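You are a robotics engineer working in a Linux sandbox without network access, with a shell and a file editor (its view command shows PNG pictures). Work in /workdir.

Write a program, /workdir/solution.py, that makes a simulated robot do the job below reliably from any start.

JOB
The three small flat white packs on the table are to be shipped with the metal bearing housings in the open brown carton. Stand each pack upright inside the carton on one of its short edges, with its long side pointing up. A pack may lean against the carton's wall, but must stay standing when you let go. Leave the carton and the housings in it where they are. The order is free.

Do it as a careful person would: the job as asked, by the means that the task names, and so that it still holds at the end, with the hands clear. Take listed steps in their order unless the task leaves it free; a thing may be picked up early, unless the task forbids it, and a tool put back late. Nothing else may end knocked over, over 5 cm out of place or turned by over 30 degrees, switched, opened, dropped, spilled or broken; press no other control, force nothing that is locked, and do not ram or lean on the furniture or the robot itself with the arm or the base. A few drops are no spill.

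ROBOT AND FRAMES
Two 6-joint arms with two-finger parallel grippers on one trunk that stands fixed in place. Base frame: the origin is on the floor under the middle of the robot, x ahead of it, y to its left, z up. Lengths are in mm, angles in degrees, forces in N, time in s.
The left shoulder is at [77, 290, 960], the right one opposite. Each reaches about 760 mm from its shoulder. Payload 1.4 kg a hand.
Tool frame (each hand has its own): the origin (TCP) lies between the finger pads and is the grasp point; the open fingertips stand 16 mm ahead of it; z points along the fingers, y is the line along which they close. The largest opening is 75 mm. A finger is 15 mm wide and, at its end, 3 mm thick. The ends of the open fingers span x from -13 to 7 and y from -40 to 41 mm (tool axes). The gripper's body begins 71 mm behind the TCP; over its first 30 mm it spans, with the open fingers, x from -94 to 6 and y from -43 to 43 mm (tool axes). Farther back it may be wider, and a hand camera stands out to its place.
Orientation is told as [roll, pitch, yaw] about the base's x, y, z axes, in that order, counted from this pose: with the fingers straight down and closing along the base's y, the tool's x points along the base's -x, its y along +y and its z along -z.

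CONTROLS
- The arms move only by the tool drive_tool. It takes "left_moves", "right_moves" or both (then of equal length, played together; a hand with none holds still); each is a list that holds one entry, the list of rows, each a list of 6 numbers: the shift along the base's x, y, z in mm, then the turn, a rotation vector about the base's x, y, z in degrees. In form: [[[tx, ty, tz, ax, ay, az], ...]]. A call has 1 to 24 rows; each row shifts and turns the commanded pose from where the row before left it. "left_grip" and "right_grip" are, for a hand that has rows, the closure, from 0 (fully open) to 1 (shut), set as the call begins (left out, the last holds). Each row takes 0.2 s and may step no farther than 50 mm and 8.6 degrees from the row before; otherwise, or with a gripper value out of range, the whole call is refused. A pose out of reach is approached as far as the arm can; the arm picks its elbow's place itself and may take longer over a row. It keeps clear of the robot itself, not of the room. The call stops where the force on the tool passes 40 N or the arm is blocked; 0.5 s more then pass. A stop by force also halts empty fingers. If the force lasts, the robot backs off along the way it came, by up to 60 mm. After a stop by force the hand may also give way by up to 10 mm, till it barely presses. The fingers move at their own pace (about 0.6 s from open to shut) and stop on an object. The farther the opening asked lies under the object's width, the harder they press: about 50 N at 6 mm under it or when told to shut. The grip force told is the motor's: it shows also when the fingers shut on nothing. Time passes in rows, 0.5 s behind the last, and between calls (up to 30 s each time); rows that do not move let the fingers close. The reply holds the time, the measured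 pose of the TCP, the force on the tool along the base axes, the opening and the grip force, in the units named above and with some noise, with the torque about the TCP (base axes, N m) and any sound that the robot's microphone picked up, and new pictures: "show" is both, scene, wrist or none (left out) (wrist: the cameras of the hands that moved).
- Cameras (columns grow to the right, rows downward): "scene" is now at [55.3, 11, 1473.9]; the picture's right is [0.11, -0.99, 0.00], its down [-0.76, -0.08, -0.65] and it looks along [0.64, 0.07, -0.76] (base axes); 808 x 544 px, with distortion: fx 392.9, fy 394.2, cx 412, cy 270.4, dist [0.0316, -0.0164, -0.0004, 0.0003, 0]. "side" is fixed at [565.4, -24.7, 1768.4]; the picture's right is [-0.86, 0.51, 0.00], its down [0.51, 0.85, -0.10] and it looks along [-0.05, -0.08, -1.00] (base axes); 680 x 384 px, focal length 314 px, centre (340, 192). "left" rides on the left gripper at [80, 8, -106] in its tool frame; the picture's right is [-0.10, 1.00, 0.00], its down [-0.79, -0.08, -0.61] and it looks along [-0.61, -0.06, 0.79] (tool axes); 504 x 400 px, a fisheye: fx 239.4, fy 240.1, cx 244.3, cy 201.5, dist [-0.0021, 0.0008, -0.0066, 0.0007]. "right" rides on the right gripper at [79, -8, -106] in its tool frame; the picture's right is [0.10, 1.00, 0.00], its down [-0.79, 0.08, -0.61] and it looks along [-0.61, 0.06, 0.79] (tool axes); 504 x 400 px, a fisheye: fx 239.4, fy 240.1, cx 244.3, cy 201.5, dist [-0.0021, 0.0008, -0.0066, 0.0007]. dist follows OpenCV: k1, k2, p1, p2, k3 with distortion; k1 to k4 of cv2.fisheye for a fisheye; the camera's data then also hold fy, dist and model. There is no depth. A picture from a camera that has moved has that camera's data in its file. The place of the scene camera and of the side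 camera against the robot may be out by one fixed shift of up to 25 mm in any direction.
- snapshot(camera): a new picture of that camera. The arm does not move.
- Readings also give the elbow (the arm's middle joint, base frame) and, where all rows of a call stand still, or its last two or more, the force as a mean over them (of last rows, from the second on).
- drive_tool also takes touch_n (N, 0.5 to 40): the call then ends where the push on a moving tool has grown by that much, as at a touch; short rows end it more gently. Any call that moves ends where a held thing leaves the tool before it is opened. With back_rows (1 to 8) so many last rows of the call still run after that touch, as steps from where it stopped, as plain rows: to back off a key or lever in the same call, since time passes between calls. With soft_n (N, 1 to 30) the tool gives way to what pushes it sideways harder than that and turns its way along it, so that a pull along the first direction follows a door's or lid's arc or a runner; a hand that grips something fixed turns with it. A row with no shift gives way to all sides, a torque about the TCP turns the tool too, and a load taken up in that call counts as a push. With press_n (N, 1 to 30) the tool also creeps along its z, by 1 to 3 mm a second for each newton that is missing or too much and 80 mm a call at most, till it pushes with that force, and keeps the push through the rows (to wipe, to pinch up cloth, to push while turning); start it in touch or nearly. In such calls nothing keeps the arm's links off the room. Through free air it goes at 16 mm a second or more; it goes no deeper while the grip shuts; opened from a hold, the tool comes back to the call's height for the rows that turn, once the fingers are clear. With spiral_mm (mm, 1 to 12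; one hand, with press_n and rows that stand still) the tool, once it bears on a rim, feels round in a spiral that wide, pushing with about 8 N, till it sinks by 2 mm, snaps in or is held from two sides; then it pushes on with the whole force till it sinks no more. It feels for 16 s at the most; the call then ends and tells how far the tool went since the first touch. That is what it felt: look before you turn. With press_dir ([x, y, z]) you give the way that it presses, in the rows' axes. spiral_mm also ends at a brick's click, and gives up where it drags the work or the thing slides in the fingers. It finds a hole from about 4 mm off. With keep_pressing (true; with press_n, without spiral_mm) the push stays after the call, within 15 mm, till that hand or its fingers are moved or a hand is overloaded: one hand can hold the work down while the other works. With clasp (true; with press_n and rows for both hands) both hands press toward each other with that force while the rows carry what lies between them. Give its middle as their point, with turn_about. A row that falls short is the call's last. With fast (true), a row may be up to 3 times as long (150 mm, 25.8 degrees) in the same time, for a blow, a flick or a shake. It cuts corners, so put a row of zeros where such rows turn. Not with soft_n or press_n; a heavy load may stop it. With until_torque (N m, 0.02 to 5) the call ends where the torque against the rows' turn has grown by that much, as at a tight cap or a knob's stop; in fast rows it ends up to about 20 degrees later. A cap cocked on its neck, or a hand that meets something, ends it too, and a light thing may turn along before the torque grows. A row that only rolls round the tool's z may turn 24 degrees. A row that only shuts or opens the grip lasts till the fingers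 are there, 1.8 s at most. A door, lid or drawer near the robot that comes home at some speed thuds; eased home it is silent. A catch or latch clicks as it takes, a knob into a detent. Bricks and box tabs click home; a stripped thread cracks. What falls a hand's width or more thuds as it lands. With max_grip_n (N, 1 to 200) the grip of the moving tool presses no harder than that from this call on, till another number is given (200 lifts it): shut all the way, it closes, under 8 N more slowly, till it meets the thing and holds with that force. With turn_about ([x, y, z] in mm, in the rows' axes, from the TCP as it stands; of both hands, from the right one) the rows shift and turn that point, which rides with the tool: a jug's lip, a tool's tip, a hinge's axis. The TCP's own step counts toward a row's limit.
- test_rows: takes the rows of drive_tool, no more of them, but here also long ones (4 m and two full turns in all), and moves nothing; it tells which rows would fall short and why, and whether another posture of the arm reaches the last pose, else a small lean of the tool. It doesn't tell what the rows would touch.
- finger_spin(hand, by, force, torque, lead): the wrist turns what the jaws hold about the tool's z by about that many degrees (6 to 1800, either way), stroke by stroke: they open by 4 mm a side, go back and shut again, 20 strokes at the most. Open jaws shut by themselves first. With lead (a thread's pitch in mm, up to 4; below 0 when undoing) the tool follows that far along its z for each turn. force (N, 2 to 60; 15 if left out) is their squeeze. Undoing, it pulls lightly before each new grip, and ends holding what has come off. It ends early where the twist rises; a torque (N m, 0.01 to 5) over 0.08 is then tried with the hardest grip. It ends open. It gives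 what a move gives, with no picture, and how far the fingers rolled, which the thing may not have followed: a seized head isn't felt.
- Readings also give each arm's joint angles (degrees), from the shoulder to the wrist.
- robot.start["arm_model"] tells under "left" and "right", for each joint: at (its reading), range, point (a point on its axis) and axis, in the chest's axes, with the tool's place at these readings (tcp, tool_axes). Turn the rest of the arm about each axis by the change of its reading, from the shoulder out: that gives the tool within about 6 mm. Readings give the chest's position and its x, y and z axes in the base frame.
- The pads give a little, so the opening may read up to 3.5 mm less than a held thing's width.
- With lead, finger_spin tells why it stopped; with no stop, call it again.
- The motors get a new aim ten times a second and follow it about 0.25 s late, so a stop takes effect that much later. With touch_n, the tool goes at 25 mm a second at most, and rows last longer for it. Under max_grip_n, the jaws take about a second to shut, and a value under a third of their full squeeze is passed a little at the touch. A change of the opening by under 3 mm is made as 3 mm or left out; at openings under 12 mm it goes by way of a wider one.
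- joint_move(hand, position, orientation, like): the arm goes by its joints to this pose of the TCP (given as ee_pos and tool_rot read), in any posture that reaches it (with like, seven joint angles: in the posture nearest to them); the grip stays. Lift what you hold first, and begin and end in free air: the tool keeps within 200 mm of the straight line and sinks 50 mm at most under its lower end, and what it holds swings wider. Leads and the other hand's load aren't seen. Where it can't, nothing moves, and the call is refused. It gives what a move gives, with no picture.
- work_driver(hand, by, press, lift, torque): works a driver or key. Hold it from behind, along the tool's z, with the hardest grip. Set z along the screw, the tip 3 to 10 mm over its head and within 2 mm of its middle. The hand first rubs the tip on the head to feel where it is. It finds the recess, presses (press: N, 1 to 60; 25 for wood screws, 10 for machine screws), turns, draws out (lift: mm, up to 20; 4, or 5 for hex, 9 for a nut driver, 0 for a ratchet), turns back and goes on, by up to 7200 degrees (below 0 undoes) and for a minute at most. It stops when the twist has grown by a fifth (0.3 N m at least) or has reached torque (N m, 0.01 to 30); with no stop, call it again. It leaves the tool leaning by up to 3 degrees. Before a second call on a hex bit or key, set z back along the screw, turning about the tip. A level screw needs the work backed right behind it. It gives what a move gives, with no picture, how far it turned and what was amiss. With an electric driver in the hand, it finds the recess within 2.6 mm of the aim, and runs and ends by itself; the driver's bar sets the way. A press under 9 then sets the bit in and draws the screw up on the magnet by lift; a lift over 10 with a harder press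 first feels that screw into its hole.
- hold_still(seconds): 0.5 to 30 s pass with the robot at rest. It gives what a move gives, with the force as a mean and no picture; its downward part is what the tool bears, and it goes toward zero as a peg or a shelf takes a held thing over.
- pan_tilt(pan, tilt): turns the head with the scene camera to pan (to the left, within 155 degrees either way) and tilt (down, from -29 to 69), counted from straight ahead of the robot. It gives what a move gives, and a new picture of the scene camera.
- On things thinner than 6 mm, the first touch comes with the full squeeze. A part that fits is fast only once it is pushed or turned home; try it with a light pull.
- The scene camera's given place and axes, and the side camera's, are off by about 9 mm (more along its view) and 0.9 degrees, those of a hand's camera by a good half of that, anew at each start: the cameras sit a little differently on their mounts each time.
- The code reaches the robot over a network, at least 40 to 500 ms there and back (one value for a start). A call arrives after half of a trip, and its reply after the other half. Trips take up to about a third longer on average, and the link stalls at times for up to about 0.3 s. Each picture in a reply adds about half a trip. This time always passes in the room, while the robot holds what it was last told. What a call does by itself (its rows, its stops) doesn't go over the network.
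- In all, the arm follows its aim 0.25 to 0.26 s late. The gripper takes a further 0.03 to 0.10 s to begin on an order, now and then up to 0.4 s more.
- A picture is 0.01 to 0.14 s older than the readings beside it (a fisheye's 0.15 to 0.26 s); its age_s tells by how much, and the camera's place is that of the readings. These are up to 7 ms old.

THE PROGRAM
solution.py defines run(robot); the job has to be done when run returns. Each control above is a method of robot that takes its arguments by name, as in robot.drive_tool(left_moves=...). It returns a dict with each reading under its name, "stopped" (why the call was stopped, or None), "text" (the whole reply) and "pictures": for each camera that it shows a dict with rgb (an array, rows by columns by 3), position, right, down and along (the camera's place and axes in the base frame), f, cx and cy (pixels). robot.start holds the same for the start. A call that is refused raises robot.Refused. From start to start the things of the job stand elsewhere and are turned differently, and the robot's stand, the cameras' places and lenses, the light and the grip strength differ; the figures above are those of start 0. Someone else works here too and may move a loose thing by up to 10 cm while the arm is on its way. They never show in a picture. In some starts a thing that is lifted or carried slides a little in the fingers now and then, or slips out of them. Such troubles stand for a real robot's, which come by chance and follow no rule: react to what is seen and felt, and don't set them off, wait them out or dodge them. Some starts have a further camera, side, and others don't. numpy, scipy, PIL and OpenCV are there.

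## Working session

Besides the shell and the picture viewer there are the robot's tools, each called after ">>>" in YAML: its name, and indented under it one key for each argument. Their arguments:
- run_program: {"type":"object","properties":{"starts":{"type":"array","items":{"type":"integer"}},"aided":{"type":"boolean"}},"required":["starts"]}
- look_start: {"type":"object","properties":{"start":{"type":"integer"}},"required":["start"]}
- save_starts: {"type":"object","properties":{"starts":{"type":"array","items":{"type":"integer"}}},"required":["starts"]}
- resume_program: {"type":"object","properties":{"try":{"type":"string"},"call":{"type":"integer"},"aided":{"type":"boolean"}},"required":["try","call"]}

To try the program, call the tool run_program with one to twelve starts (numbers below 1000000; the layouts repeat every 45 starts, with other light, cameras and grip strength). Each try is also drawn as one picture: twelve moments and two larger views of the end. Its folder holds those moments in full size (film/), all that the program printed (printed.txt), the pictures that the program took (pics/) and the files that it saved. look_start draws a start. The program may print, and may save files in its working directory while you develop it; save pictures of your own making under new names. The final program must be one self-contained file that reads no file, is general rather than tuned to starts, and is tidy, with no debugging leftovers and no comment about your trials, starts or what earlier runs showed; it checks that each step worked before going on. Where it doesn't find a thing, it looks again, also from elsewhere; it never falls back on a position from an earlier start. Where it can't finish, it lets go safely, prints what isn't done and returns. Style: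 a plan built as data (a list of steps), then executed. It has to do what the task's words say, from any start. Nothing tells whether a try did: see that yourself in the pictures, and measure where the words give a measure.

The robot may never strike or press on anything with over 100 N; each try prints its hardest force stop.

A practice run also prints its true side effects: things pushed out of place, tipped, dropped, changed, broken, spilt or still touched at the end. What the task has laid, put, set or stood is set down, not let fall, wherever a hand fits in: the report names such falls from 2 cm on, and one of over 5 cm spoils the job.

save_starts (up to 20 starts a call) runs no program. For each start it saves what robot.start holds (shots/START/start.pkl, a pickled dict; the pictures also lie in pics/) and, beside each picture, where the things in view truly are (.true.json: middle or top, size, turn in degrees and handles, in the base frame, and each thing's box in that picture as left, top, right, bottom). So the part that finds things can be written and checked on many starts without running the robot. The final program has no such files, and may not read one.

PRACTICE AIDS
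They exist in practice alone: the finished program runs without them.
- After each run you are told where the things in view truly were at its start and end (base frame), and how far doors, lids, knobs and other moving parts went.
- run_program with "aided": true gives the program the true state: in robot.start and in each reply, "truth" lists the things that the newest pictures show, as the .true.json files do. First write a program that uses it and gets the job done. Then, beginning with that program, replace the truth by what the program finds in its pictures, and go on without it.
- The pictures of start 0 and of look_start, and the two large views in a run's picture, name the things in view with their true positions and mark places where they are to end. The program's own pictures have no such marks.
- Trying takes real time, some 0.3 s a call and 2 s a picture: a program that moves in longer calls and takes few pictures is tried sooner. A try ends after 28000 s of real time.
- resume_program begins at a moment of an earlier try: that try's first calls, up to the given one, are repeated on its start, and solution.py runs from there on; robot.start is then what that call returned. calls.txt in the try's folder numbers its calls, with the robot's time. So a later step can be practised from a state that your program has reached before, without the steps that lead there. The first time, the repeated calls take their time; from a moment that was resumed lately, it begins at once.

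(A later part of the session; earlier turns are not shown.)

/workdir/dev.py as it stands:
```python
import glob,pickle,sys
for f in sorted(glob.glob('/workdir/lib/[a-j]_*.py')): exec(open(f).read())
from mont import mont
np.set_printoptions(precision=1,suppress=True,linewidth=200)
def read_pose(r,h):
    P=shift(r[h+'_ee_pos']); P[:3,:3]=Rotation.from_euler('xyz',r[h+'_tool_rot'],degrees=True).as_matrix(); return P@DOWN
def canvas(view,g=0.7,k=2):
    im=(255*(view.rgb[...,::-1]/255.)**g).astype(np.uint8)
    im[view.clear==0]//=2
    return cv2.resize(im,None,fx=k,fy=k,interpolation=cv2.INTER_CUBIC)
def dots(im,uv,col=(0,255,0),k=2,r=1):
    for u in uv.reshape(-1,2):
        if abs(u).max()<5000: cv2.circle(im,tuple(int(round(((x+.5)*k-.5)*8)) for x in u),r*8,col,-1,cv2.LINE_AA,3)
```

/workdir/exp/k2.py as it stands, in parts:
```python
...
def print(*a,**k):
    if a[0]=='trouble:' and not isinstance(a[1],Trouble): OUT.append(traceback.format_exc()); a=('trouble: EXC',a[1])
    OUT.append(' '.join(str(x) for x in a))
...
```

>>> run_program:
  starts: [300,301,302,303,304,305,306,307,308,309,310,311]
  aided: false

```text
start 300: the program ran to its end; ended at 466 s after 239 calls; force stops 0; side effects: none; picture: runs/060_start300/film.png
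truly, at the start (base frame, mm): blister pack middle [486.0, -190.0, 758.0], turned 153.0 degrees; housing carton top [635.0, -21.0, 753.0], turned -15.0 degrees; blister pack middle [724.0, 200.0, 758.0], turned -90.0 degrees; blister pack middle [493.0, 255.0, 758.0], turned 157.0 degrees; roll of hazard tape middle [529.0, 375.0, 774.0], turned -90.0 degrees; bearing in the bearing housing middle [580.0, 21.0, 776.0], slid to 0.0 (shut 0.0, open 7.0); bearing housing middle [580.0, 21.0, 763.0], turned -15.0 degrees; bearing in the bearing housing middle [562.0, -28.0, 776.0], slid to 0.0 (shut 0.0, open 7.0); bearing housing middle [562.0, -28.0, 763.0], turned -17.0 degrees; bearing in the bearing housing middle [638.0, 6.0, 776.0], slid to 0.0 (shut 0.0, open 7.0); open carton middle [635.0, -21.0, 806.0], turned -15.0 degrees; bearing housing middle [638.0, 6.0, 763.0], turned -14.0 degrees; bearing in the bearing housing middle [631.0, -48.0, 776.0], slid to 0.0 (shut 0.0, open 7.0); bearing housing middle [631.0, -48.0, 763.0], turned -15.0 degrees; bearing in the bearing housing middle [704.0, -7.0, 776.0], slid to 0.0 (shut 0.0, open 7.0); bearing housing middle [704.0, -7.0, 763.0], turned -16.0 degrees
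truly, at the end (base frame, mm): blister pack middle [546.0, 25.0, 788.0], turned 108.0 degrees; housing carton top [637.0, -22.0, 753.0], turned -15.0 degrees; blister pack middle [631.0, -75.0, 788.0], turned 113.0 degrees; blister pack middle [662.0, 31.0, 788.0], turned 108.0 degrees; roll of hazard tape middle [529.0, 375.0, 774.0], turned -90.0 degrees
truly, parts that move: bearing in the bearing housing slides from 0 (shut) to 7 (open) mm: 0 at the start, 0 to 0 on the way, 0 at the end; servo press left start button slides from 0 (shut) to 5 (open) mm: -0 at the start, -0 to -0 on the way, -0 at the end
look for a pack that was lost over the carton
survey the table
orient the left arm
orient the right arm
survey the table
look for hidden packs
confirm that the next place is free
grip the pack with the left hand
turn the pack upright
stand the pack in the carton
check that the pack stands
confirm that the next place is free
grip the pack with the right hand
trouble: the right hand does not see the pack where it was
look for a pack that was lost over the carton
survey the table
look for hidden packs
confirm that the next place is free
grip the pack with the right hand
turn the pack upright
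stand the pack in the carton
check that the pack stands
confirm that the next place is free
draw the pack nearer
grip the pack with the right hand
turn the pack upright
stand the pack in the carton
check that the pack stands
check that the pack stands
check that the pack stands
park the left arm
park the right arm

start 301: the program ran to its end; ended at 1888 s after 927 calls; force stops 0; side effects: none; picture: runs/060_start301/film.png
truly, at the start (base frame, mm): blister pack middle [573.0, -216.0, 758.0], turned 173.0 degrees; housing carton top [637.0, -31.0, 753.0], turned -147.0 degrees; blister pack middle [749.0, 200.0, 758.0], turned -90.0 degrees; blister pack middle [659.0, 206.0, 758.0], turned -172.0 degrees; roll of hazard tape middle [554.0, 375.0, 774.0], turned -90.0 degrees; bearing in the bearing housing middle [569.0, -42.0, 776.0], slid to 0.0 (shut 0.0, open 7.0); bearing housing middle [569.0, -42.0, 763.0], turned -146.0 degrees; bearing in the bearing housing middle [620.0, -10.0, 776.0], slid to 0.0 (shut 0.0, open 7.0); bearing housing middle [620.0, -10.0, 763.0], turned -147.0 degrees; open carton middle [637.0, -31.0, 806.0], turned -147.0 degrees; bearing in the bearing housing middle [681.0, 27.0, 776.0], slid to 0.0 (shut 0.0, open 7.0); bearing in the bearing housing middle [600.0, -92.0, 776.0], slid to 0.0 (shut 0.0, open 7.0); bearing housing middle [681.0, 27.0, 763.0], turned -149.0 degrees; bearing housing middle [600.0, -92.0, 763.0], turned -148.0 degrees; bearing in the bearing housing middle [655.0, -52.0, 776.0], slid to 0.0 (shut 0.0, open 7.0); bearing housing middle [655.0, -52.0, 763.0], turned -146.0 degrees
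truly, at the end (base frame, mm): blister pack middle [580.0, -20.0, 782.0], turned -146.0 degrees; housing carton top [654.0, -22.0, 753.0], turned -146.0 degrees; blister pack middle [630.0, 27.0, 788.0], turned -117.0 degrees; blister pack middle [680.0, -73.0, 788.0], turned -117.0 degrees; roll of hazard tape middle [554.0, 375.0, 774.0], turned -90.0 degrees
truly, parts that move: bearing in the bearing housing slides from 0 (shut) to 7 (open) mm: 0 at the start, 0 to 0 on the way, 0 at the end; servo press left start button slides from 0 (shut) to 5 (open) mm: -0 at the start, -0 to -0 on the way, -0 at the end
he pack in the carton
trouble: the pack does not hang in the fingers as it should
look for a pack that was lost over the carton
survey the table
trouble: the pack slipped out of the fingers
look for a pack that was lost over the carton
survey the table
look for hidden packs
pick up the fallen pack
trouble: the right hand missed the fallen pack
look for a pack that was lost over the carton
survey the table
look for hidden packs
confirm that the next place is free
draw the pack nearer
grip the pack with the right hand
turn the pack upright
stand the pack in the carton
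check that the pack stands
confirm that the next place is free
draw the pack nearer
trouble: the left hand does not see the pack where it was
look for a pack that was lost over the carton
survey the table
look for hidden packs
confirm that the next place is free
draw the pack nearer
grip the pack with the right hand
turn the pack upright
stand the pack in the carton
check that the pack stands
check that the pack stands
look for a pack that was lost over the carton
survey the table
look for hidden packs
draw the fallen pack into the open
draw the fallen pack into the open
pick up the fallen pack
trouble: the right hand missed the fallen pack
look for a pack that was lost over the carton
survey the table
look for hidden packs
pick up the fallen pack
trouble: the left hand missed the fallen pack
look for a pack that was lost over the carton
survey the table
look for hidden packs
pick up the fallen pack
trouble: the right hand missed the fallen pack
look for a pack that was lost over the carton
survey the table
look for hidden packs
draw the fallen pack into the open
draw the fallen pack into the open
draw the fallen pack into the open
check that the pack stands
check that the pack stands
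look for a pack that was lost over the carton
survey the table
look for hidden packs
pick up the fallen pack
trouble: the right hand missed the fallen pack
look for a pack that was lost over the carton
survey the table
look for hidden packs
pick up the fallen pack
trouble: the right hand missed the fallen pack
look for a pack that was lost over the carton
survey the table
look for hidden packs
pick up the fallen pack
trouble: the right hand has no way to grip the fallen pack
look for a pack that was lost over the carton
survey the table
look for hidden packs
check that the pack stands
check that the pack stands
park the left arm
park the right arm
not done: 1 of the 3 packs not seen standing upright in the carton

start 302: the program ran to its end; ended at 1116 s after 587 calls; force stops 0; side effects: none; picture: runs/060_start302/film.png
truly, at the start (base frame, mm): blister pack middle [516.0, -197.0, 758.0], turned -153.0 degrees; housing carton top [489.0, 41.0, 753.0], turned 77.0 degrees; blister pack middle [626.0, 167.0, 758.0], turned 94.0 degrees; blister pack middle [597.0, 304.0, 758.0], turned 9.0 degrees; bearing in the bearing housing middle [473.0, 110.0, 776.0], slid to 0.0 (shut 0.0, open 7.0); bearing housing middle [473.0, 110.0, 763.0], turned 76.0 degrees; bearing in the bearing housing middle [462.0, 44.0, 776.0], slid to 0.0 (shut 0.0, open 7.0); open carton middle [489.0, 41.0, 806.0], turned 77.0 degrees; bearing housing middle [462.0, 44.0, 763.0], turned 77.0 degrees; bearing in the bearing housing middle [531.0, 96.0, 776.0], slid to 0.0 (shut 0.0, open 7.0); roll of hazard tape middle [484.0, 375.0, 774.0], turned -90.0 degrees; bearing housing middle [531.0, 96.0, 763.0], turned 78.0 degrees; bearing in the bearing housing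 middle [516.0, 38.0, 776.0], slid to 0.0 (shut 0.0, open 7.0); bearing in the bearing housing middle [448.0, -15.0, 776.0], slid to 0.0 (shut 0.0, open 7.0); bearing housing middle [516.0, 38.0, 763.0], turned 77.0 degrees; bearing housing middle [448.0, -15.0, 763.0], turned 77.0 degrees
truly, at the end (base frame, mm): blister pack middle [423.0, -4.0, 788.0], turned 115.0 degrees; housing carton top [490.0, 41.0, 753.0], turned 77.0 degrees; blister pack middle [449.0, 106.0, 788.0], turned 115.0 degrees; blister pack middle [532.0, 130.0, 788.0], turned -65.0 degrees; roll of hazard tape middle [484.0, 375.0, 774.0], turned -90.0 degrees
truly, parts that move: bearing in the bearing housing slides from 0 (shut) to 7 (open) mm: 0 at the start, 0 to 0 on the way, 0 at the end
look for a pack that was lost over the carton
survey the table
orient the left arm
orient the right arm
survey the table
look for hidden packs
confirm that the next place is free
grip the pack with the right hand
turn the pack upright
stand the pack in the carton
check that the pack stands
confirm that the next place is free
grip the pack with the left hand
trouble: the left hand does not see the pack where it was
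look for a pack that was lost over the carton
survey the table
look for hidden packs
confirm that the next place is free
draw the pack nearer
grip the pack with the left hand
turn the pack upright
trouble: the pack slipped out of the fingers
look for a pack that was lost over the carton
survey the table
look for hidden packs
pick up the fallen pack
confirm that the next place is free
lay the pack down for the left hand
grip the pack with the left hand
turn the pack upright
stand the pack in the carton
trouble: the pack slipped out of the fingers
look for a pack that was lost over the carton
trouble: the left hand was stopped: stopped in row 4 (left hand): the held thing left the tool; the commanded pose is now the measured one
look for a pack that was lost over the carton
survey the table
look for hidden packs
draw the fallen pack into the open
pick up the fallen pack
confirm that the next place is free
lay the pack down for the left hand
grip the pack with the left hand
turn the pack upright
stand the pack in the carton
check that the pack stands
check that the pack stands
look for a pack that was lost over the carton
survey the table
look for hidden packs
confirm that the next place is free
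draw the pack nearer
grip the pack with the left hand
turn the pack upright
stand the pack in the carton
check that the pack stands
check that the pack stands
check that the pack stands
park the left arm
park the right arm

start 303: the program ran to its end; ended at 353 s after 198 calls; force stops 0; side effects: none; picture: runs/060_start303/film.png
truly, at the start (base frame, mm): blister pack middle [564.0, -174.0, 758.0], turned -126.0 degrees; housing carton top [476.0, 8.0, 753.0], turned -83.0 degrees; blister pack middle [634.0, 229.0, 758.0], turned 65.0 degrees; blister pack middle [542.0, 191.0, 758.0], turned -54.0 degrees; bearing in the bearing housing middle [443.0, 73.0, 776.0], slid to 0.0 (shut 0.0, open 7.0); bearing housing middle [443.0, 73.0, 763.0], turned -85.0 degrees; roll of hazard tape middle [427.0, 375.0, 774.0], turned -90.0 degrees; bearing in the bearing housing middle [495.0, 74.0, 776.0], slid to 0.0 (shut 0.0, open 7.0); bearing housing middle [495.0, 74.0, 763.0], turned -83.0 degrees; open carton middle [476.0, 8.0, 806.0], turned -83.0 degrees; bearing in the bearing housing middle [449.0, 2.0, 776.0], slid to 0.0 (shut 0.0, open 7.0); bearing housing middle [449.0, 2.0, 763.0], turned -83.0 degrees; bearing in the bearing housing middle [503.0, 15.0, 776.0], slid to 0.0 (shut 0.0, open 7.0); bearing housing middle [503.0, 15.0, 763.0], turned -82.0 degrees; bearing in the bearing housing middle [456.0, -58.0, 776.0], slid to 0.0 (shut 0.0, open 7.0); bearing housing middle [456.0, -58.0, 763.0], turned -82.0 degrees
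truly, at the end (base frame, mm): blister pack middle [500.0, -86.0, 788.0], turned 128.0 degrees; housing carton top [476.0, 8.0, 753.0], turned -83.0 degrees; blister pack middle [483.0, 107.0, 788.0], turned -52.0 degrees; blister pack middle [423.0, -13.0, 788.0], turned -52.0 degrees; roll of hazard tape middle [427.0, 375.0, 774.0], turned -90.0 degrees
truly, parts that move: bearing in the bearing housing slides from 0 (shut) to 7 (open) mm: 0 at the start, 0 to 0 on the way, 0 at the end; servo press left start button slides from 0 (shut) to 5 (open) mm: -0 at the start, -0 to -0 on the way, -0 at the end
look for a pack that was lost over the carton
survey the table
orient the left arm
orient the right arm
survey the table
look for hidden packs
confirm that the next place is free
grip the pack with the right hand
turn the pack upright
stand the pack in the carton
check that the pack stands
confirm that the next place is free
grip the pack with the left hand
turn the pack upright
stand the pack in the carton
check that the pack stands
confirm that the next place is free
trouble: a pack stands too near the place that was meant for the next one
look for a pack that was lost over the carton
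survey the table
look for hidden packs
confirm that the next place is free
draw the pack nearer
grip the pack with the left hand
turn the pack upright
stand the pack in the carton
check that the pack stands
check that the pack stands
check that the pack stands
park the left arm
park the right arm

start 304: the program ran to its end; ended at 376 s after 191 calls; force stops 0; side effects: none; picture: runs/060_start304/film.png
truly, at the start (base frame, mm): blister pack middle [445.0, -201.0, 758.0], turned 127.0 degrees; housing carton top [488.0, -1.0, 753.0], turned -31.0 degrees; blister pack middle [566.0, 291.0, 758.0], turned 46.0 degrees; blister pack middle [483.0, 177.0, 758.0], turned -37.0 degrees; bearing in the bearing housing middle [447.0, 55.0, 776.0], slid to 0.0 (shut 0.0, open 7.0); bearing in the bearing housing middle [416.0, 12.0, 776.0], slid to 0.0 (shut 0.0, open 7.0); bearing housing middle [447.0, 55.0, 763.0], turned -31.0 degrees; bearing housing middle [416.0, 12.0, 763.0], turned -33.0 degrees; open carton middle [488.0, -1.0, 806.0], turned -31.0 degrees; bearing in the bearing housing middle [499.0, 24.0, 776.0], slid to 0.0 (shut 0.0, open 7.0); bearing housing middle [499.0, 24.0, 763.0], turned -30.0 degrees; bearing in the bearing housing middle [477.0, -26.0, 776.0], slid to 0.0 (shut 0.0, open 7.0); roll of hazard tape middle [418.0, 375.0, 774.0], turned -90.0 degrees; bearing housing middle [477.0, -26.0, 763.0], turned -31.0 degrees; bearing in the bearing housing middle [559.0, -7.0, 776.0], slid to 0.0 (shut 0.0, open 7.0); bearing in the bearing housing middle [528.0, -57.0, 776.0], slid to 0.0 (shut 0.0, open 7.0)
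truly, at the end (base frame, mm): blister pack middle [478.0, -61.0, 788.0], turned -175.0 degrees; housing carton top [488.0, -1.0, 753.0], turned -31.0 degrees; blister pack middle [469.0, 74.0, 788.0], turned 5.0 degrees; blister pack middle [413.0, -20.0, 788.0], turned 5.0 degrees; roll of hazard tape middle [418.0, 375.0, 774.0], turned -90.0 degrees
truly, parts that move: bearing in the bearing housing slides from 0 (shut) to 7 (open) mm: 0 at the start, 0 to 0 on the way, 0 at the end
look for a pack that was lost over the carton
survey the table
orient the left arm
orient the right arm
survey the table
look for hidden packs
confirm that the next place is free
grip the pack with the right hand
turn the pack upright
stand the pack in the carton
check that the pack stands
confirm that the next place is free
trouble: a pack stands too near the place that was meant for the next one
look for a pack that was lost over the carton
survey the table
look for hidden packs
confirm that the next place is free
grip the pack with the left hand
turn the pack upright
stand the pack in the carton
check that the pack stands
confirm that the next place is free
grip the pack with the left hand
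turn the pack upright
stand the pack in the carton
check that the pack stands
check that the pack stands
check that the pack stands
park the left arm
park the right arm

start 305: the program ran to its end; ended at 429 s after 217 calls; force stops 0; side effects: none; picture: runs/060_start305/film.png
truly, at the start (base frame, mm): blister pack middle [555.0, -257.0, 758.0], turned -15.0 degrees; housing carton top [599.0, -54.0, 753.0], turned 172.0 degrees; blister pack middle [615.0, 203.0, 758.0], turned 131.0 degrees; blister pack middle [429.0, 178.0, 758.0], turned -50.0 degrees; roll of hazard tape middle [434.0, 325.0, 774.0], turned -90.0 degrees; bearing in the bearing housing middle [540.0, -18.0, 776.0], slid to 0.0 (shut 0.0, open 7.0); bearing housing middle [540.0, -18.0, 763.0], turned 174.0 degrees; bearing in the bearing housing middle [532.0, -76.0, 776.0], slid to 0.0 (shut 0.0, open 7.0); bearing housing middle [532.0, -76.0, 763.0], turned 171.0 degrees; bearing in the bearing housing middle [600.0, -27.0, 776.0], slid to 0.0 (shut 0.0, open 7.0); open carton middle [599.0, -54.0, 806.0], turned 172.0 degrees; bearing housing middle [600.0, -27.0, 763.0], turned 172.0 degrees; bearing in the bearing housing middle [599.0, -82.0, 776.0], slid to 0.0 (shut 0.0, open 7.0); bearing housing middle [599.0, -82.0, 763.0], turned 173.0 degrees; bearing in the bearing housing middle [670.0, -39.0, 776.0], slid to 0.0 (shut 0.0, open 7.0)
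truly, at the end (base frame, mm): blister pack middle [500.0, -44.0, 788.0], turned 20.0 degrees; housing carton top [599.0, -54.0, 753.0], turned 172.0 degrees; blister pack middle [633.0, -1.0, 788.0], turned -160.0 degrees; blister pack middle [558.0, -106.0, 788.0], turned 20.0 degrees; roll of hazard tape middle [434.0, 325.0, 774.0], turned -90.0 degrees
truly, parts that move: bearing in the bearing housing slides from 0 (shut) to 7 (open) mm: 0 at the start, 0 to 0 on the way, 0 at the end
look for a pack that was lost over the carton
survey the table
orient the left arm
orient the right arm
survey the table
look for hidden packs
confirm that the next place is free
grip the pack with the right hand
turn the pack upright
stand the pack in the carton
check that the pack stands
confirm that the next place is free
grip the pack with the left hand
trouble: the left hand does not see the pack where it was
look for a pack that was lost over the carton
survey the table
look for hidden packs
confirm that the next place is free
grip the pack with the left hand
turn the pack upright
stand the pack in the carton
check that the pack stands
confirm that the next place is free
draw the pack nearer
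grip the pack with the right hand
turn the pack upright
stand the pack in the carton
check that the pack stands
check that the pack stands
check that the pack stands
park the left arm
park the right arm

start 306: the program ran to its end; ended at 382 s after 228 calls; force stops 0; side effects: none; picture: runs/060_start306/film.png
truly, at the start (base frame, mm): blister pack middle [518.0, -218.0, 758.0], turned 27.0 degrees; housing carton top [563.0, -26.0, 753.0], turned -144.0 degrees; blister pack middle [614.0, 212.0, 758.0], turned -14.0 degrees; blister pack middle [476.0, 174.0, 758.0], turned 36.0 degrees; roll of hazard tape middle [405.0, 352.0, 774.0], turned -90.0 degrees; bearing in the bearing housing middle [495.0, -41.0, 776.0], slid to 0.0 (shut 0.0, open 7.0); bearing in the bearing housing middle [545.0, -6.0, 776.0], slid to 0.0 (shut 0.0, open 7.0); bearing housing middle [495.0, -41.0, 763.0], turned -142.0 degrees; bearing housing middle [545.0, -6.0, 763.0], turned -144.0 degrees; open carton middle [563.0, -26.0, 806.0], turned -144.0 degrees; bearing in the bearing housing middle [604.0, 35.0, 776.0], slid to 0.0 (shut 0.0, open 7.0); bearing housing middle [604.0, 35.0, 763.0], turned -146.0 degrees; bearing in the bearing housing middle [582.0, -46.0, 776.0], slid to 0.0 (shut 0.0, open 7.0); bearing in the bearing housing middle [530.0, -89.0, 776.0], slid to 0.0 (shut 0.0, open 7.0); bearing housing middle [582.0, -46.0, 763.0], turned -143.0 degrees; bearing housing middle [530.0, -89.0, 763.0], turned -145.0 degrees
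truly, at the end (base frame, mm): blister pack middle [564.0, -96.0, 788.0], turned 72.0 degrees; housing carton top [563.0, -26.0, 753.0], turned -144.0 degrees; blister pack middle [499.0, -108.0, 788.0], turned 72.0 degrees; blister pack middle [499.0, -4.0, 788.0], turned 72.0 degrees; roll of hazard tape middle [405.0, 352.0, 774.0], turned -90.0 degrees
truly, parts that move: bearing in the bearing housing slides from 0 (shut) to 7 (open) mm: 0 at the start, 0 to 0 on the way, 0 at the end
look for a pack that was lost over the carton
survey the table
orient the left arm
orient the right arm
survey the table
look for hidden packs
confirm that the next place is free
grip the pack with the right hand
turn the pack upright
stand the pack in the carton
check that the pack stands
confirm that the next place is free
grip the pack with the right hand
trouble: the pack slipped out of the fingers
look for a pack that was lost over the carton
survey the table
look for hidden packs
confirm that the next place is free
grip the pack with the right hand
turn the pack upright
stand the pack in the carton
check that the pack stands
confirm that the next place is free
grip the pack with the left hand
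turn the pack upright
stand the pack in the carton
check that the pack stands
check that the pack stands
check that the pack stands
park the left arm
park the right arm

start 307: the program ran to its end; ended at 454 s after 257 calls; force stops 0; side effects: none; picture: runs/060_start307/film.png
truly, at the start (base frame, mm): blister pack middle [563.0, -179.0, 758.0], turned -170.0 degrees; housing carton top [536.0, 39.0, 753.0], turned 10.0 degrees; blister pack middle [599.0, 215.0, 758.0], turned 1.0 degrees; blister pack middle [573.0, 327.0, 758.0], turned -136.0 degrees; roll of hazard tape middle [404.0, 375.0, 774.0], turned -90.0 degrees; bearing in the bearing housing middle [469.0, 55.0, 776.0], slid to 0.0 (shut 0.0, open 7.0); bearing housing middle [469.0, 55.0, 763.0], turned 10.0 degrees; bearing in the bearing housing middle [528.0, 65.0, 776.0], slid to 0.0 (shut 0.0, open 7.0); bearing in the bearing housing middle [473.0, 2.0, 776.0], slid to 0.0 (shut 0.0, open 7.0); bearing housing middle [528.0, 65.0, 763.0], turned 10.0 degrees; open carton middle [536.0, 39.0, 806.0], turned 10.0 degrees; bearing housing middle [473.0, 2.0, 763.0], turned 8.0 degrees; bearing in the bearing housing middle [593.0, 80.0, 776.0], slid to 0.0 (shut 0.0, open 7.0); bearing in the bearing housing middle [544.0, 13.0, 776.0], slid to 0.0 (shut 0.0, open 7.0); bearing housing middle [593.0, 80.0, 763.0], turned 9.0 degrees; bearing housing middle [544.0, 13.0, 763.0], turned 10.0 degrees
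truly, at the end (base frame, mm): blister pack middle [506.0, -23.0, 788.0], turned 159.0 degrees; housing carton top [537.0, 39.0, 753.0], turned 10.0 degrees; blister pack middle [534.0, 95.0, 788.0], turned -21.0 degrees; blister pack middle [437.0, 41.0, 788.0], turned 159.0 degrees; roll of hazard tape middle [404.0, 375.0, 774.0], turned -90.0 degrees
truly, parts that move: bearing in the bearing housing slides from 0 (shut) to 7 (open) mm: 0 at the start, 0 to 0 on the way, 0 at the end; servo press left start button slides from 0 (shut) to 5 (open) mm: -0 at the start, -0 to -0 on the way, -0 at the end
look for a pack that was lost over the carton
survey the table
orient the left arm
orient the right arm
survey the table
look for hidden packs
confirm that the next place is free
grip the pack with the left hand
trouble: the left hand does not see the pack where it was
look for a pack that was lost over the carton
survey the table
look for hidden packs
confirm that the next place is free
grip the pack with the right hand
turn the pack upright
trouble: the pack slipped out of the fingers
look for a pack that was lost over the carton
survey the table
look for hidden packs
confirm that the next place is free
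grip the pack with the right hand
turn the pack upright
stand the pack in the carton
check that the pack stands
confirm that the next place is free
grip the pack with the left hand
turn the pack upright
stand the pack in the carton
check that the pack stands
confirm that the next place is free
trouble: a pack stands too near the place that was meant for the next one
look for a pack that was lost over the carton
survey the table
look for hidden packs
confirm that the next place is free
draw the pack nearer
grip the pack with the left hand
turn the pack upright
stand the pack in the carton
check that the pack stands
check that the pack stands
check that the pack stands
park the left arm
park the right arm

start 308: the program ran to its end; ended at 482 s after 227 calls; force stops 0; side effects: none; picture: runs/060_start308/film.png
truly, at the start (base frame, mm): blister pack middle [530.0, -198.0, 758.0], turned -49.0 degrees; housing carton top [566.0, -7.0, 753.0], turned -149.0 degrees; blister pack middle [716.0, 200.0, 758.0], turned -90.0 degrees; blister pack middle [606.0, 197.0, 758.0], turned -157.0 degrees; roll of hazard tape middle [521.0, 375.0, 774.0], turned -90.0 degrees; bearing in the bearing housing middle [497.0, -16.0, 776.0], slid to 0.0 (shut 0.0, open 7.0); bearing in the bearing housing middle [549.0, 15.0, 776.0], slid to 0.0 (shut 0.0, open 7.0); bearing housing middle [497.0, -16.0, 763.0], turned -147.0 degrees; bearing housing middle [549.0, 15.0, 763.0], turned -149.0 degrees; open carton middle [566.0, -7.0, 806.0], turned -149.0 degrees; bearing in the bearing housing middle [612.0, 50.0, 776.0], slid to 0.0 (shut 0.0, open 7.0); bearing housing middle [612.0, 50.0, 763.0], turned -151.0 degrees; bearing in the bearing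 housing middle [583.0, -29.0, 776.0], slid to 0.0 (shut 0.0, open 7.0); bearing in the bearing housing middle [527.0, -67.0, 776.0], slid to 0.0 (shut 0.0, open 7.0); bearing housing middle [583.0, -29.0, 763.0], turned -148.0 degrees; bearing housing middle [527.0, -67.0, 763.0], turned -150.0 degrees
truly, at the end (base frame, mm): blister pack middle [527.0, 32.0, 788.0], turned 74.0 degrees; housing carton top [566.0, -7.0, 753.0], turned -149.0 degrees; blister pack middle [577.0, -66.0, 788.0], turned -106.0 degrees; blister pack middle [491.0, -69.0, 788.0], turned -106.0 degrees; roll of hazard tape middle [521.0, 375.0, 774.0], turned -90.0 degrees
truly, parts that move: bearing in the bearing housing slides from 0 (shut) to 7 (open) mm: 0 at the start, 0 to 0 on the way, 0 at the end
look for a pack that was lost over the carton
survey the table
orient the left arm
orient the right arm
survey the table
look for hidden packs
confirm that the next place is free
grip the pack with the left hand
turn the pack upright
stand the pack in the carton
check that the pack stands
confirm that the next place is free
draw the pack nearer
grip the pack with the right hand
turn the pack upright
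stand the pack in the carton
check that the pack stands
confirm that the next place is free
draw the pack nearer
grip the pack with the right hand
turn the pack upright
stand the pack in the carton
check that the pack stands
check that the pack stands
check that the pack stands
park the left arm
park the right arm

start 309: the program ran to its end; ended at 632 s after 323 calls; force stops 0; side effects: none; picture: runs/060_start309/film.png
truly, at the start (base frame, mm): blister pack middle [499.0, -97.0, 758.0], turned -127.0 degrees; housing carton top [510.0, 140.0, 753.0], turned 83.0 degrees; blister pack middle [674.0, 203.0, 758.0], turned 34.0 degrees; blister pack middle [561.0, 326.0, 758.0], turned -87.0 degrees; bearing in the bearing housing middle [488.0, 207.0, 776.0], slid to 0.0 (shut 0.0, open 7.0); bearing housing middle [488.0, 207.0, 763.0], turned 82.0 degrees; bearing in the bearing housing middle [482.0, 140.0, 776.0], slid to 0.0 (shut 0.0, open 7.0); open carton middle [510.0, 140.0, 806.0], turned 83.0 degrees; bearing housing middle [482.0, 140.0, 763.0], turned 83.0 degrees; roll of hazard tape middle [405.0, 424.0, 774.0], turned -90.0 degrees; bearing in the bearing housing middle [475.0, 80.0, 776.0], slid to 0.0 (shut 0.0, open 7.0); bearing in the bearing housing middle [546.0, 199.0, 776.0], slid to 0.0 (shut 0.0, open 7.0); bearing housing middle [475.0, 80.0, 763.0], turned 83.0 degrees; bearing in the bearing housing middle [537.0, 139.0, 776.0], slid to 0.0 (shut 0.0, open 7.0); bearing housing middle [546.0, 199.0, 763.0], turned 84.0 degrees; bearing housing middle [537.0, 139.0, 763.0], turned 83.0 degrees
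truly, at the end (base frame, mm): blister pack middle [451.0, 139.0, 788.0], turned 150.0 degrees; housing carton top [510.0, 140.0, 753.0], turned 83.0 degrees; blister pack middle [523.0, 236.0, 788.0], turned -30.0 degrees; blister pack middle [464.0, 205.0, 788.0], turned -30.0 degrees; roll of hazard tape middle [405.0, 424.0, 774.0], turned -90.0 degrees; bearing in the bearing housing middle [493.0, 206.0, 776.0], slid to 0.0 (shut 0.0, open 7.0); bearing housing middle [493.0, 206.0, 763.0], turned 82.0 degrees; bearing in the bearing housing middle [546.0, 199.0, 776.0], slid to 0.0 (shut 0.0, open 7.0); bearing in the bearing housing middle [482.0, 140.0, 776.0], slid to 0.0 (shut 0.0, open 7.0); bearing housing middle [546.0, 199.0, 763.0], turned 84.0 degrees; open carton middle [510.0, 140.0, 806.0], turned 83.0 degrees; bearing housing middle [482.0, 140.0, 763.0], turned 83.0 degrees
truly, parts that move: bearing in the bearing housing slides from 0 (shut) to 7 (open) mm: 0 at the start, 0 to 0 on the way, 0 at the end; servo press left start button slides from 0 (shut) to 5 (open) mm: -0 at the start, -0 to -0 on the way, -0 at the end
look for a pack that was lost over the carton
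survey the table
orient the left arm
orient the right arm
survey the table
look for hidden packs
confirm that the next place is free
grip the pack with the left hand
turn the pack upright
stand the pack in the carton
trouble: the pack does not hang in the fingers as it should
look for a pack that was lost over the carton
survey the table
look for hidden packs
confirm that the next place is free
lay the pack down for the left hand
grip the pack with the left hand
turn the pack upright
stand the pack in the carton
check that the pack stands
confirm that the next place is free
grip the pack with the right hand
turn the pack upright
stand the pack in the carton
check that the pack stands
confirm that the next place is free
draw the pack nearer
grip the pack with the left hand
turn the pack upright
stand the pack in the carton
check that the pack stands
check that the pack stands
check that the pack stands
park the left arm
park the right arm

start 310: the program ran to its end; ended at 361 s after 221 calls; force stops 0; side effects: none; picture: runs/060_start310/film.png
truly, at the start (base frame, mm): blister pack middle [589.0, -195.0, 758.0], turned -146.0 degrees; housing carton top [596.0, -9.0, 753.0], turned -123.0 degrees; blister pack middle [628.0, 200.0, 758.0], turned -90.0 degrees; blister pack middle [407.0, 153.0, 758.0], turned 82.0 degrees; roll of hazard tape middle [433.0, 375.0, 774.0], turned -90.0 degrees; bearing in the bearing housing middle [572.0, 3.0, 776.0], slid to 0.0 (shut 0.0, open 7.0); bearing in the bearing housing middle [612.0, 62.0, 776.0], slid to 0.0 (shut 0.0, open 7.0); bearing housing middle [572.0, 3.0, 763.0], turned -123.0 degrees; bearing in the bearing housing middle [538.0, -47.0, 776.0], slid to 0.0 (shut 0.0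, open 7.0); bearing housing middle [612.0, 62.0, 763.0], turned -125.0 degrees; open carton middle [596.0, -9.0, 806.0], turned -123.0 degrees; bearing housing middle [538.0, -47.0, 763.0], turned -121.0 degrees; bearing in the bearing housing middle [621.0, -21.0, 776.0], slid to 0.0 (shut 0.0, open 7.0); bearing in the bearing housing middle [653.0, 30.0, 776.0], slid to 0.0 (shut 0.0, open 7.0); bearing housing middle [621.0, -21.0, 763.0], turned -122.0 degrees; bearing housing middle [653.0, 30.0, 763.0], turned -123.0 degrees
truly, at the end (base frame, mm): blister pack middle [559.0, 40.0, 788.0], turned 168.0 degrees; housing carton top [596.0, -9.0, 753.0], turned -123.0 degrees; blister pack middle [522.0, -17.0, 788.0], turned 168.0 degrees; blister pack middle [546.0, -90.0, 788.0], turned -12.0 degrees; roll of hazard tape middle [433.0, 375.0, 774.0], turned -90.0 degrees
truly, parts that move: bearing in the bearing housing slides from 0 (shut) to 7 (open) mm: 0 at the start, 0 to 0 on the way, 0 at the end; servo press left start button slides from 0 (shut) to 5 (open) mm: -0 at the start, -0 to -0 on the way, -0 at the end
look for a pack that was lost over the carton
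survey the table
orient the left arm
orient the right arm
survey the table
look for hidden packs
confirm that the next place is free
grip the pack with the right hand
turn the pack upright
stand the pack in the carton
check that the pack stands
confirm that the next place is free
trouble: a pack stands too near the place that was meant for the next one
look for a pack that was lost over the carton
survey the table
look for hidden packs
confirm that the next place is free
grip the pack with the right hand
turn the pack upright
stand the pack in the carton
check that the pack stands
confirm that the next place is free
draw the pack nearer
grip the pack with the right hand
turn the pack upright
stand the pack in the carton
check that the pack stands
check that the pack stands
check that the pack stands
park the left arm
park the right arm

start 311: the program ran to its end; ended at 395 s after 207 calls; force stops 0; side effects: none; picture: runs/060_start311/film.png
truly, at the start (base frame, mm): blister pack middle [537.0, -156.0, 758.0], turned 76.0 degrees; housing carton top [479.0, 35.0, 753.0], turned 162.0 degrees; blister pack middle [632.0, 224.0, 758.0], turned 98.0 degrees; blister pack middle [581.0, 338.0, 758.0], turned -104.0 degrees; bearing in the bearing housing middle [428.0, 81.0, 776.0], slid to 0.0 (shut 0.0, open 7.0); bearing housing middle [428.0, 81.0, 763.0], turned 163.0 degrees; bearing in the bearing housing middle [409.0, 25.0, 776.0], slid to 0.0 (shut 0.0, open 7.0); bearing housing middle [409.0, 25.0, 763.0], turned 161.0 degrees; bearing in the bearing housing middle [485.0, 62.0, 776.0], slid to 0.0 (shut 0.0, open 7.0); open carton middle [479.0, 35.0, 806.0], turned 162.0 degrees; bearing housing middle [485.0, 62.0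, 763.0], turned 162.0 degrees; bearing in the bearing housing middle [474.0, 8.0, 776.0], slid to 0.0 (shut 0.0, open 7.0); roll of hazard tape middle [474.0, 425.0, 774.0], turned -90.0 degrees; bearing housing middle [474.0, 8.0, 763.0], turned 162.0 degrees; bearing in the bearing housing middle [552.0, 37.0, 776.0], slid to 0.0 (shut 0.0, open 7.0); bearing housing middle [552.0, 37.0, 763.0], turned 160.0 degrees
truly, at the end (base frame, mm): blister pack middle [448.0, -13.0, 788.0], turned -72.0 degrees; housing carton top [479.0, 35.0, 753.0], turned 162.0 degrees; blister pack middle [512.0, 82.0, 788.0], turned 108.0 degrees; blister pack middle [444.0, 103.0, 788.0], turned 108.0 degrees; roll of hazard tape middle [474.0, 425.0, 774.0], turned -90.0 degrees
truly, parts that move: bearing in the bearing housing slides from 0 (shut) to 7 (open) mm: 0 at the start, 0 to 0 on the way, 0 at the end
look for a pack that was lost over the carton
survey the table
orient the left arm
orient the right arm
survey the table
look for hidden packs
confirm that the next place is free
grip the pack with the right hand
turn the pack upright
stand the pack in the carton
check that the pack stands
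confirm that the next place is free
grip the pack with the left hand
turn the pack upright
stand the pack in the carton
check that the pack stands
confirm that the next place is free
draw the pack nearer
grip the pack with the left hand
turn the pack upright
stand the pack in the carton
check that the pack stands
check that the pack stands
check that the pack stands
park the left arm
park the right arm
```

```bash
cd /workdir && head -40 runs/060_start301/printed.txt; ls runs/060_start301 runs/060_start301/film; ls runs/060_start301/pics | wc -l; ls runs/060_start301/pics | tail -12; cat t113.py
```

```text
look for a pack that was lost over the carton
survey the table
orient the left arm
orient the right arm
survey the table
look for hidden packs
confirm that the next place is free
grip the pack with the right hand
turn the pack upright
stand the pack in the carton
trouble: the pack does not hang in the fingers as it should
look for a pack that was lost over the carton
survey the table
trouble: the pack slipped out of the fingers
look for a pack that was lost over the carton
survey the table
look for hidden packs
pick up the fallen pack
trouble: the right hand missed the fallen pack
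look for a pack that was lost over the carton
survey the table
look for hidden packs
confirm that the next place is free
draw the pack nearer
grip the pack with the right hand
turn the pack upright
stand the pack in the carton
check that the pack stands
confirm that the next place is free
draw the pack nearer
trouble: the left hand does not see the pack where it was
look for a pack that was lost over the carton
survey the table
look for hidden packs
confirm that the next place is free
draw the pack nearer
grip the pack with the right hand
turn the pack upright
stand the pack in the carton
check that the pack stands
runs/060_start301:
calls.txt
film
film.png
pics
printed.txt
solution.py

runs/060_start301/film:
00_0s.png
01_224s.png
02_675s.png
03_1059s.png
04_1330s.png
05_1467s.png
06_1646s.png
07_1675s.png
08_1744s.png
09_1802s.png
10_1843s.png
11_1888s.png
636
974_right.json
974_right.png
976_right.json
976_right.png
977_right.json
977_right.png
979_right.json
979_right.png
980_right.json
980_right.png
983_right.json
983_right.png
from dev import *
ims=[]
for a in sys.argv[1:]:
  run,pos,ids=a.split(':'); L=pickle.load(open(f'runs/{run}/log.pkl','rb')); pos=[float(x) for x in pos.split(',')]
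  for i in map(int,ids.split(',')):
    e=L[i]; v=View(e['pic']); v.pose=e['cam']; im=canvas(v,0.6,3)
    c=v.project(carry(e['carton'],[pos]))[0]*3; h=170
    x,y=int(np.clip(c[0],h,im.shape[1]-h)),int(np.clip(c[1],h,im.shape[0]-h))
    ims.append(im[y-h:y+h,x-h:x+h])
    print(i,e['step'],place(inv(e['carton'])@e['cam']).round())
while len(ims)%4: ims.append(0*ims[0])
cv2.imwrite('v/a.png',np.vstack([np.hstack(ims[k:k+4]) for k in range(0,len(ims),4)]))
```

View /workdir/runs/060_start301/film.png

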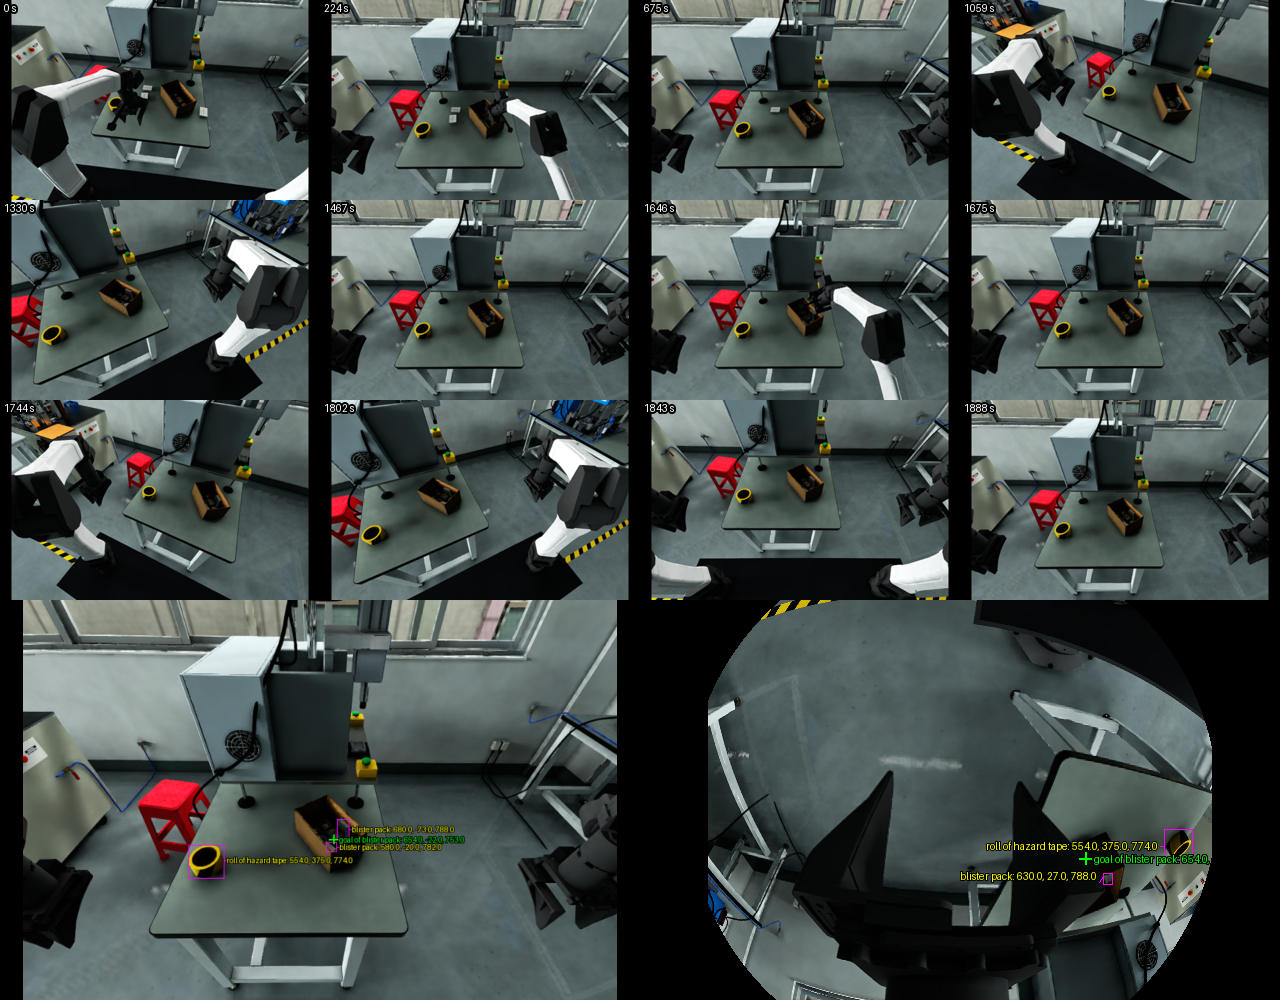

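```bash
cd /workdir && sed -n 1,140p runs/060_start301/calls.txt | cut -c1-110 | awk 'NR>=62' | head -80; grep -n "def fish" -A42 lib/i_job.py | sed -n 1,110p
```

```text
62 117.6 s snapshot
63 121.6 s drive_tool
64 121.7 s snapshot
65 125.8 s drive_tool
66 126.5 s joint_move
67 128.3 s drive_tool
68 131.3 s drive_tool
69 131.4 s snapshot
70 133.3 s drive_tool
71 133.4 s snapshot
72 139.1 s drive_tool
73 139.8 s drive_tool
74 139.9 s snapshot
75 141.4 s drive_tool
76 141.5 s snapshot
77 149.9 s drive_tool
78 150.0 s snapshot
79 151.4 s pan_tilt
80 152.9 s pan_tilt
81 155.1 s pan_tilt
82 156.9 s pan_tilt
83 162.9 s drive_tool
84 163.1 s snapshot
85 168.8 s drive_tool
86 169.6 s drive_tool
87 170.6 s drive_tool
88 170.7 s snapshot
89 176.3 s drive_tool
90 177.1 s drive_tool
91 177.2 s snapshot
92 179.4 s drive_tool
93 179.5 s snapshot
94 186.2 s drive_tool
95 186.3 s snapshot
96 188.1 s drive_tool
97 189.1 s drive_tool
98 189.2 s snapshot
99 191.3 s drive_tool
100 191.5 s snapshot
101 200.0 s drive_tool
102 200.0 s snapshot
103 206.8 s drive_tool
104 208.1 s drive_tool
105 210.7 s drive_tool
106 212.7 s drive_tool
107 214.1 s drive_tool
108 215.1 s drive_tool
109 216.1 s drive_tool
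110 217.1 s drive_tool
111 223.6 s drive_tool
112 225.4 s drive_tool
113 228.0 s drive_tool
114 229.4 s drive_tool
115 232.8 s drive_tool
116 232.9 s snapshot
117 238.7 s drive_tool
118 239.4 s drive_tool
119 240.4 s drive_tool
120 240.5 s snapshot
121 246.2 s drive_tool
122 246.9 s drive_tool
123 247.0 s snapshot
124 249.0 s drive_tool
125 249.1 s snapshot
126 257.9 s drive_tool
127 257.9 s snapshot
128 259.4 s pan_tilt
129 261.0 s pan_tilt
130 263.2 s pan_tilt
131 265.1 s pan_tilt
132 268.2 s drive_tool
133 272.7 s drive_tool
134 272.8 s snapshot
135 278.5 s drive_tool
136 279.3 s drive_tool
137 279.4 s snapshot
138 285.0 s drive_tool
139 285.8 s drive_tool
140 285.9 s snapshot
500:    def fishing_plan(self, arm, move=0 * X):
501-        """How an arm can grip the stray pack, once that has been drawn along by `move`."""
502-        top, blocks = self.around_stray()
503-        plan = plan_fishing(arm, shift(move) @ self.stray, top, blocks, self.walls_at(self.stray))
504-        if plan:
505-            plan.way = fishing_way(arm, self.stray, top, plan)
506-        return plan
507-
508:    def fish(self, arm):
509-        """Grips a stray pack and lifts it clear."""
510-        self.make_way(arm)
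511-        arm.open_to(75)
512-        self.travel(arm, self.fishing_plan(arm).way[0])
513-        self.add_sighting(arm)
514-        self.stray = self.best_stray(place(self.stray), 6)[0]
515-        plan = self.fishing_plan(arm)
516-        if not plan:
517-            arm.fail("has no way to grip the fallen pack")
518-        self.travel(arm, plan.way[0])
519-        arm.open_to(plan.opening)
520-        for start, end in ((0, 3), (3, 6), (6, 7)):
521-            arm.way_out = plan.way[start::-1]
522-            arm.glide(*plan.way[start + 1:end + 1], pace=0.25)
523-            if arm.settle(plan.way[end], 1.5) > 7:
524-                arm.fail("does not get down to the fallen pack", plan.way[end])
525-        arm.squeeze = FIRM_GRIP
526-        arm.drive([], rest=8, grip=1)
527-        plan.twist = plan.lean = 0
528-        held = inv(fishing_grip(plan)) @ turn(X, plan.face % 180)
529-        if not arm.grips(held):
530-            arm.open_to(plan.opening)
531-            arm.fail("missed the fallen pack")
532-        self.stray, arm.lost, arm.held, arm.loose = None, None, held, True
533-        self.keep_likeliest(list(self.lying.values()))
534-        self.back_out(arm)
535-
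536-    def nudge(self, arm, way):
537-        """Draws a stray pack that cannot be gripped into the open."""
538-        self.make_way(arm)
539-        self.travel(arm, way[0])
540-        arm.open_to(0)
541-        arm.way_out = way[2::-1]
542-        arm.glide(*way[1:4], pace=0.3)
543-        if arm.settle(way[3], 2) > 8:
544-            arm.fail("does not get down to the fallen pack", way[3])
545-        arm.way_out = way[6:]
546-        arm.glide(*shift(-14 * Z) @ way[4:6], pace=0.1)
547-        self.back_out(arm)
548-        middle, self.stray = place(self.stray), None
549-        self.search_at(arm, middle)
550-        stuck = self.stray is not None and distance(self.stray, shift(middle)) < 8
```

```bash
cd /workdir && cat > sheet.py <<'E'
import sys,glob,cv2,numpy as np
run,lo,hi=sys.argv[1],int(sys.argv[2]),int(sys.argv[3])
cams=sys.argv[4].split(',') if len(sys.argv)>4 else ['left','right']
step=int(sys.argv[5]) if len(sys.argv)>5 else 1
fs=sorted((int(f.split('/')[-1].split('_')[0]),f) for f in glob.glob(f'runs/{run}/pics/*.png') if f.split('_')[-1][:-4] in cams)
fs=[(n,f) for n,f in fs if lo<=n<=hi][::step][:20]
ims=[]
for n,f in fs:
    im=cv2.resize(cv2.imread(f),(378,300)); im=(255*(im/255.)**0.7).astype('uint8')
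    cv2.putText(im,f.split('/')[-1][:-4],(4,16),0,0.55,(0,255,255),1); ims.append(im)
while len(ims)%4: ims.append(0*ims[0])
cv2.imwrite('v/a.png',np.vstack([np.hstack(ims[k:k+4]) for k in range(0,len(ims),4)]))
print([n for n,_ in fs])
E
ls runs/060_start301/pics/*.png | sed 's/.*\///; s/.png//' | sort -n | head -80 | tr '\n' ' '; head -5 runs/060_start301/calls.txt; sed -n 30,62p runs/060_start301/calls.txt | tr '\n' ';'
```

```text
000_left 000_right 000_scene 000_side 003_scene 005_left 008_left 010_left 013_left 017_left 021_right 023_right 026_right 030_right 034_right 036_right 040_right 042_right 045_scene 048_right 051_right 053_right 060_right 077_right 079_right 085_right 088_right 091_right 094_right 097_scene 098_scene 099_scene 100_scene 101_scene 103_right 108_right 111_right 114_right 116_right 120_right 122_right 125_right 141_right 146_right 149_right 151_right 154_scene 155_scene 156_scene 157_scene 158_scene 161_right 165_right 168_right 170_right 174_right 178_right 183_right 185_right 187_right 189_right 193_right 197_right 202_right 205_right 207_right 211_left 214_left 216_left 218_left 223_right 225_right 227_right 229_right 232_right 235_left 237_left 239_left 242_left 244_left 1 2.4 s drive_tool
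2 4.2 s drive_tool
3 4.3 s snapshot
4 8.1 s drive_tool
5 8.2 s snapshot
30 56.5 s drive_tool;31 57.3 s drive_tool;32 57.4 s snapshot;33 59.5 s drive_tool;34 59.6 s snapshot;35 63.9 s drive_tool;36 64.0 s snapshot;37 84.5 s drive_tool;38 84.6 s snapshot;39 86.3 s drive_tool;40 87.5 s drive_tool;41 87.6 s snapshot;42 88.9 s drive_tool;43 89.0 s snapshot;44 90.4 s drive_tool;45 93.8 s drive_tool;46 95.0 s drive_tool;47 98.8 s drive_tool;48 98.9 s snapshot;49 102.2 s drive_tool;50 103.8 s drive_tool;51 104.8 s drive_tool;52 105.9 s drive_tool;53 106.9 s drive_tool;54 108.7 s drive_tool;55 109.7 s drive_tool;56 110.7 s drive_tool;57 113.2 s drive_tool;58 114.2 s drive_tool;59 115.2 s drive_tool;60 116.2 s drive_tool;61 117.6 s drive_tool;62 117.6 s snapshot;
```

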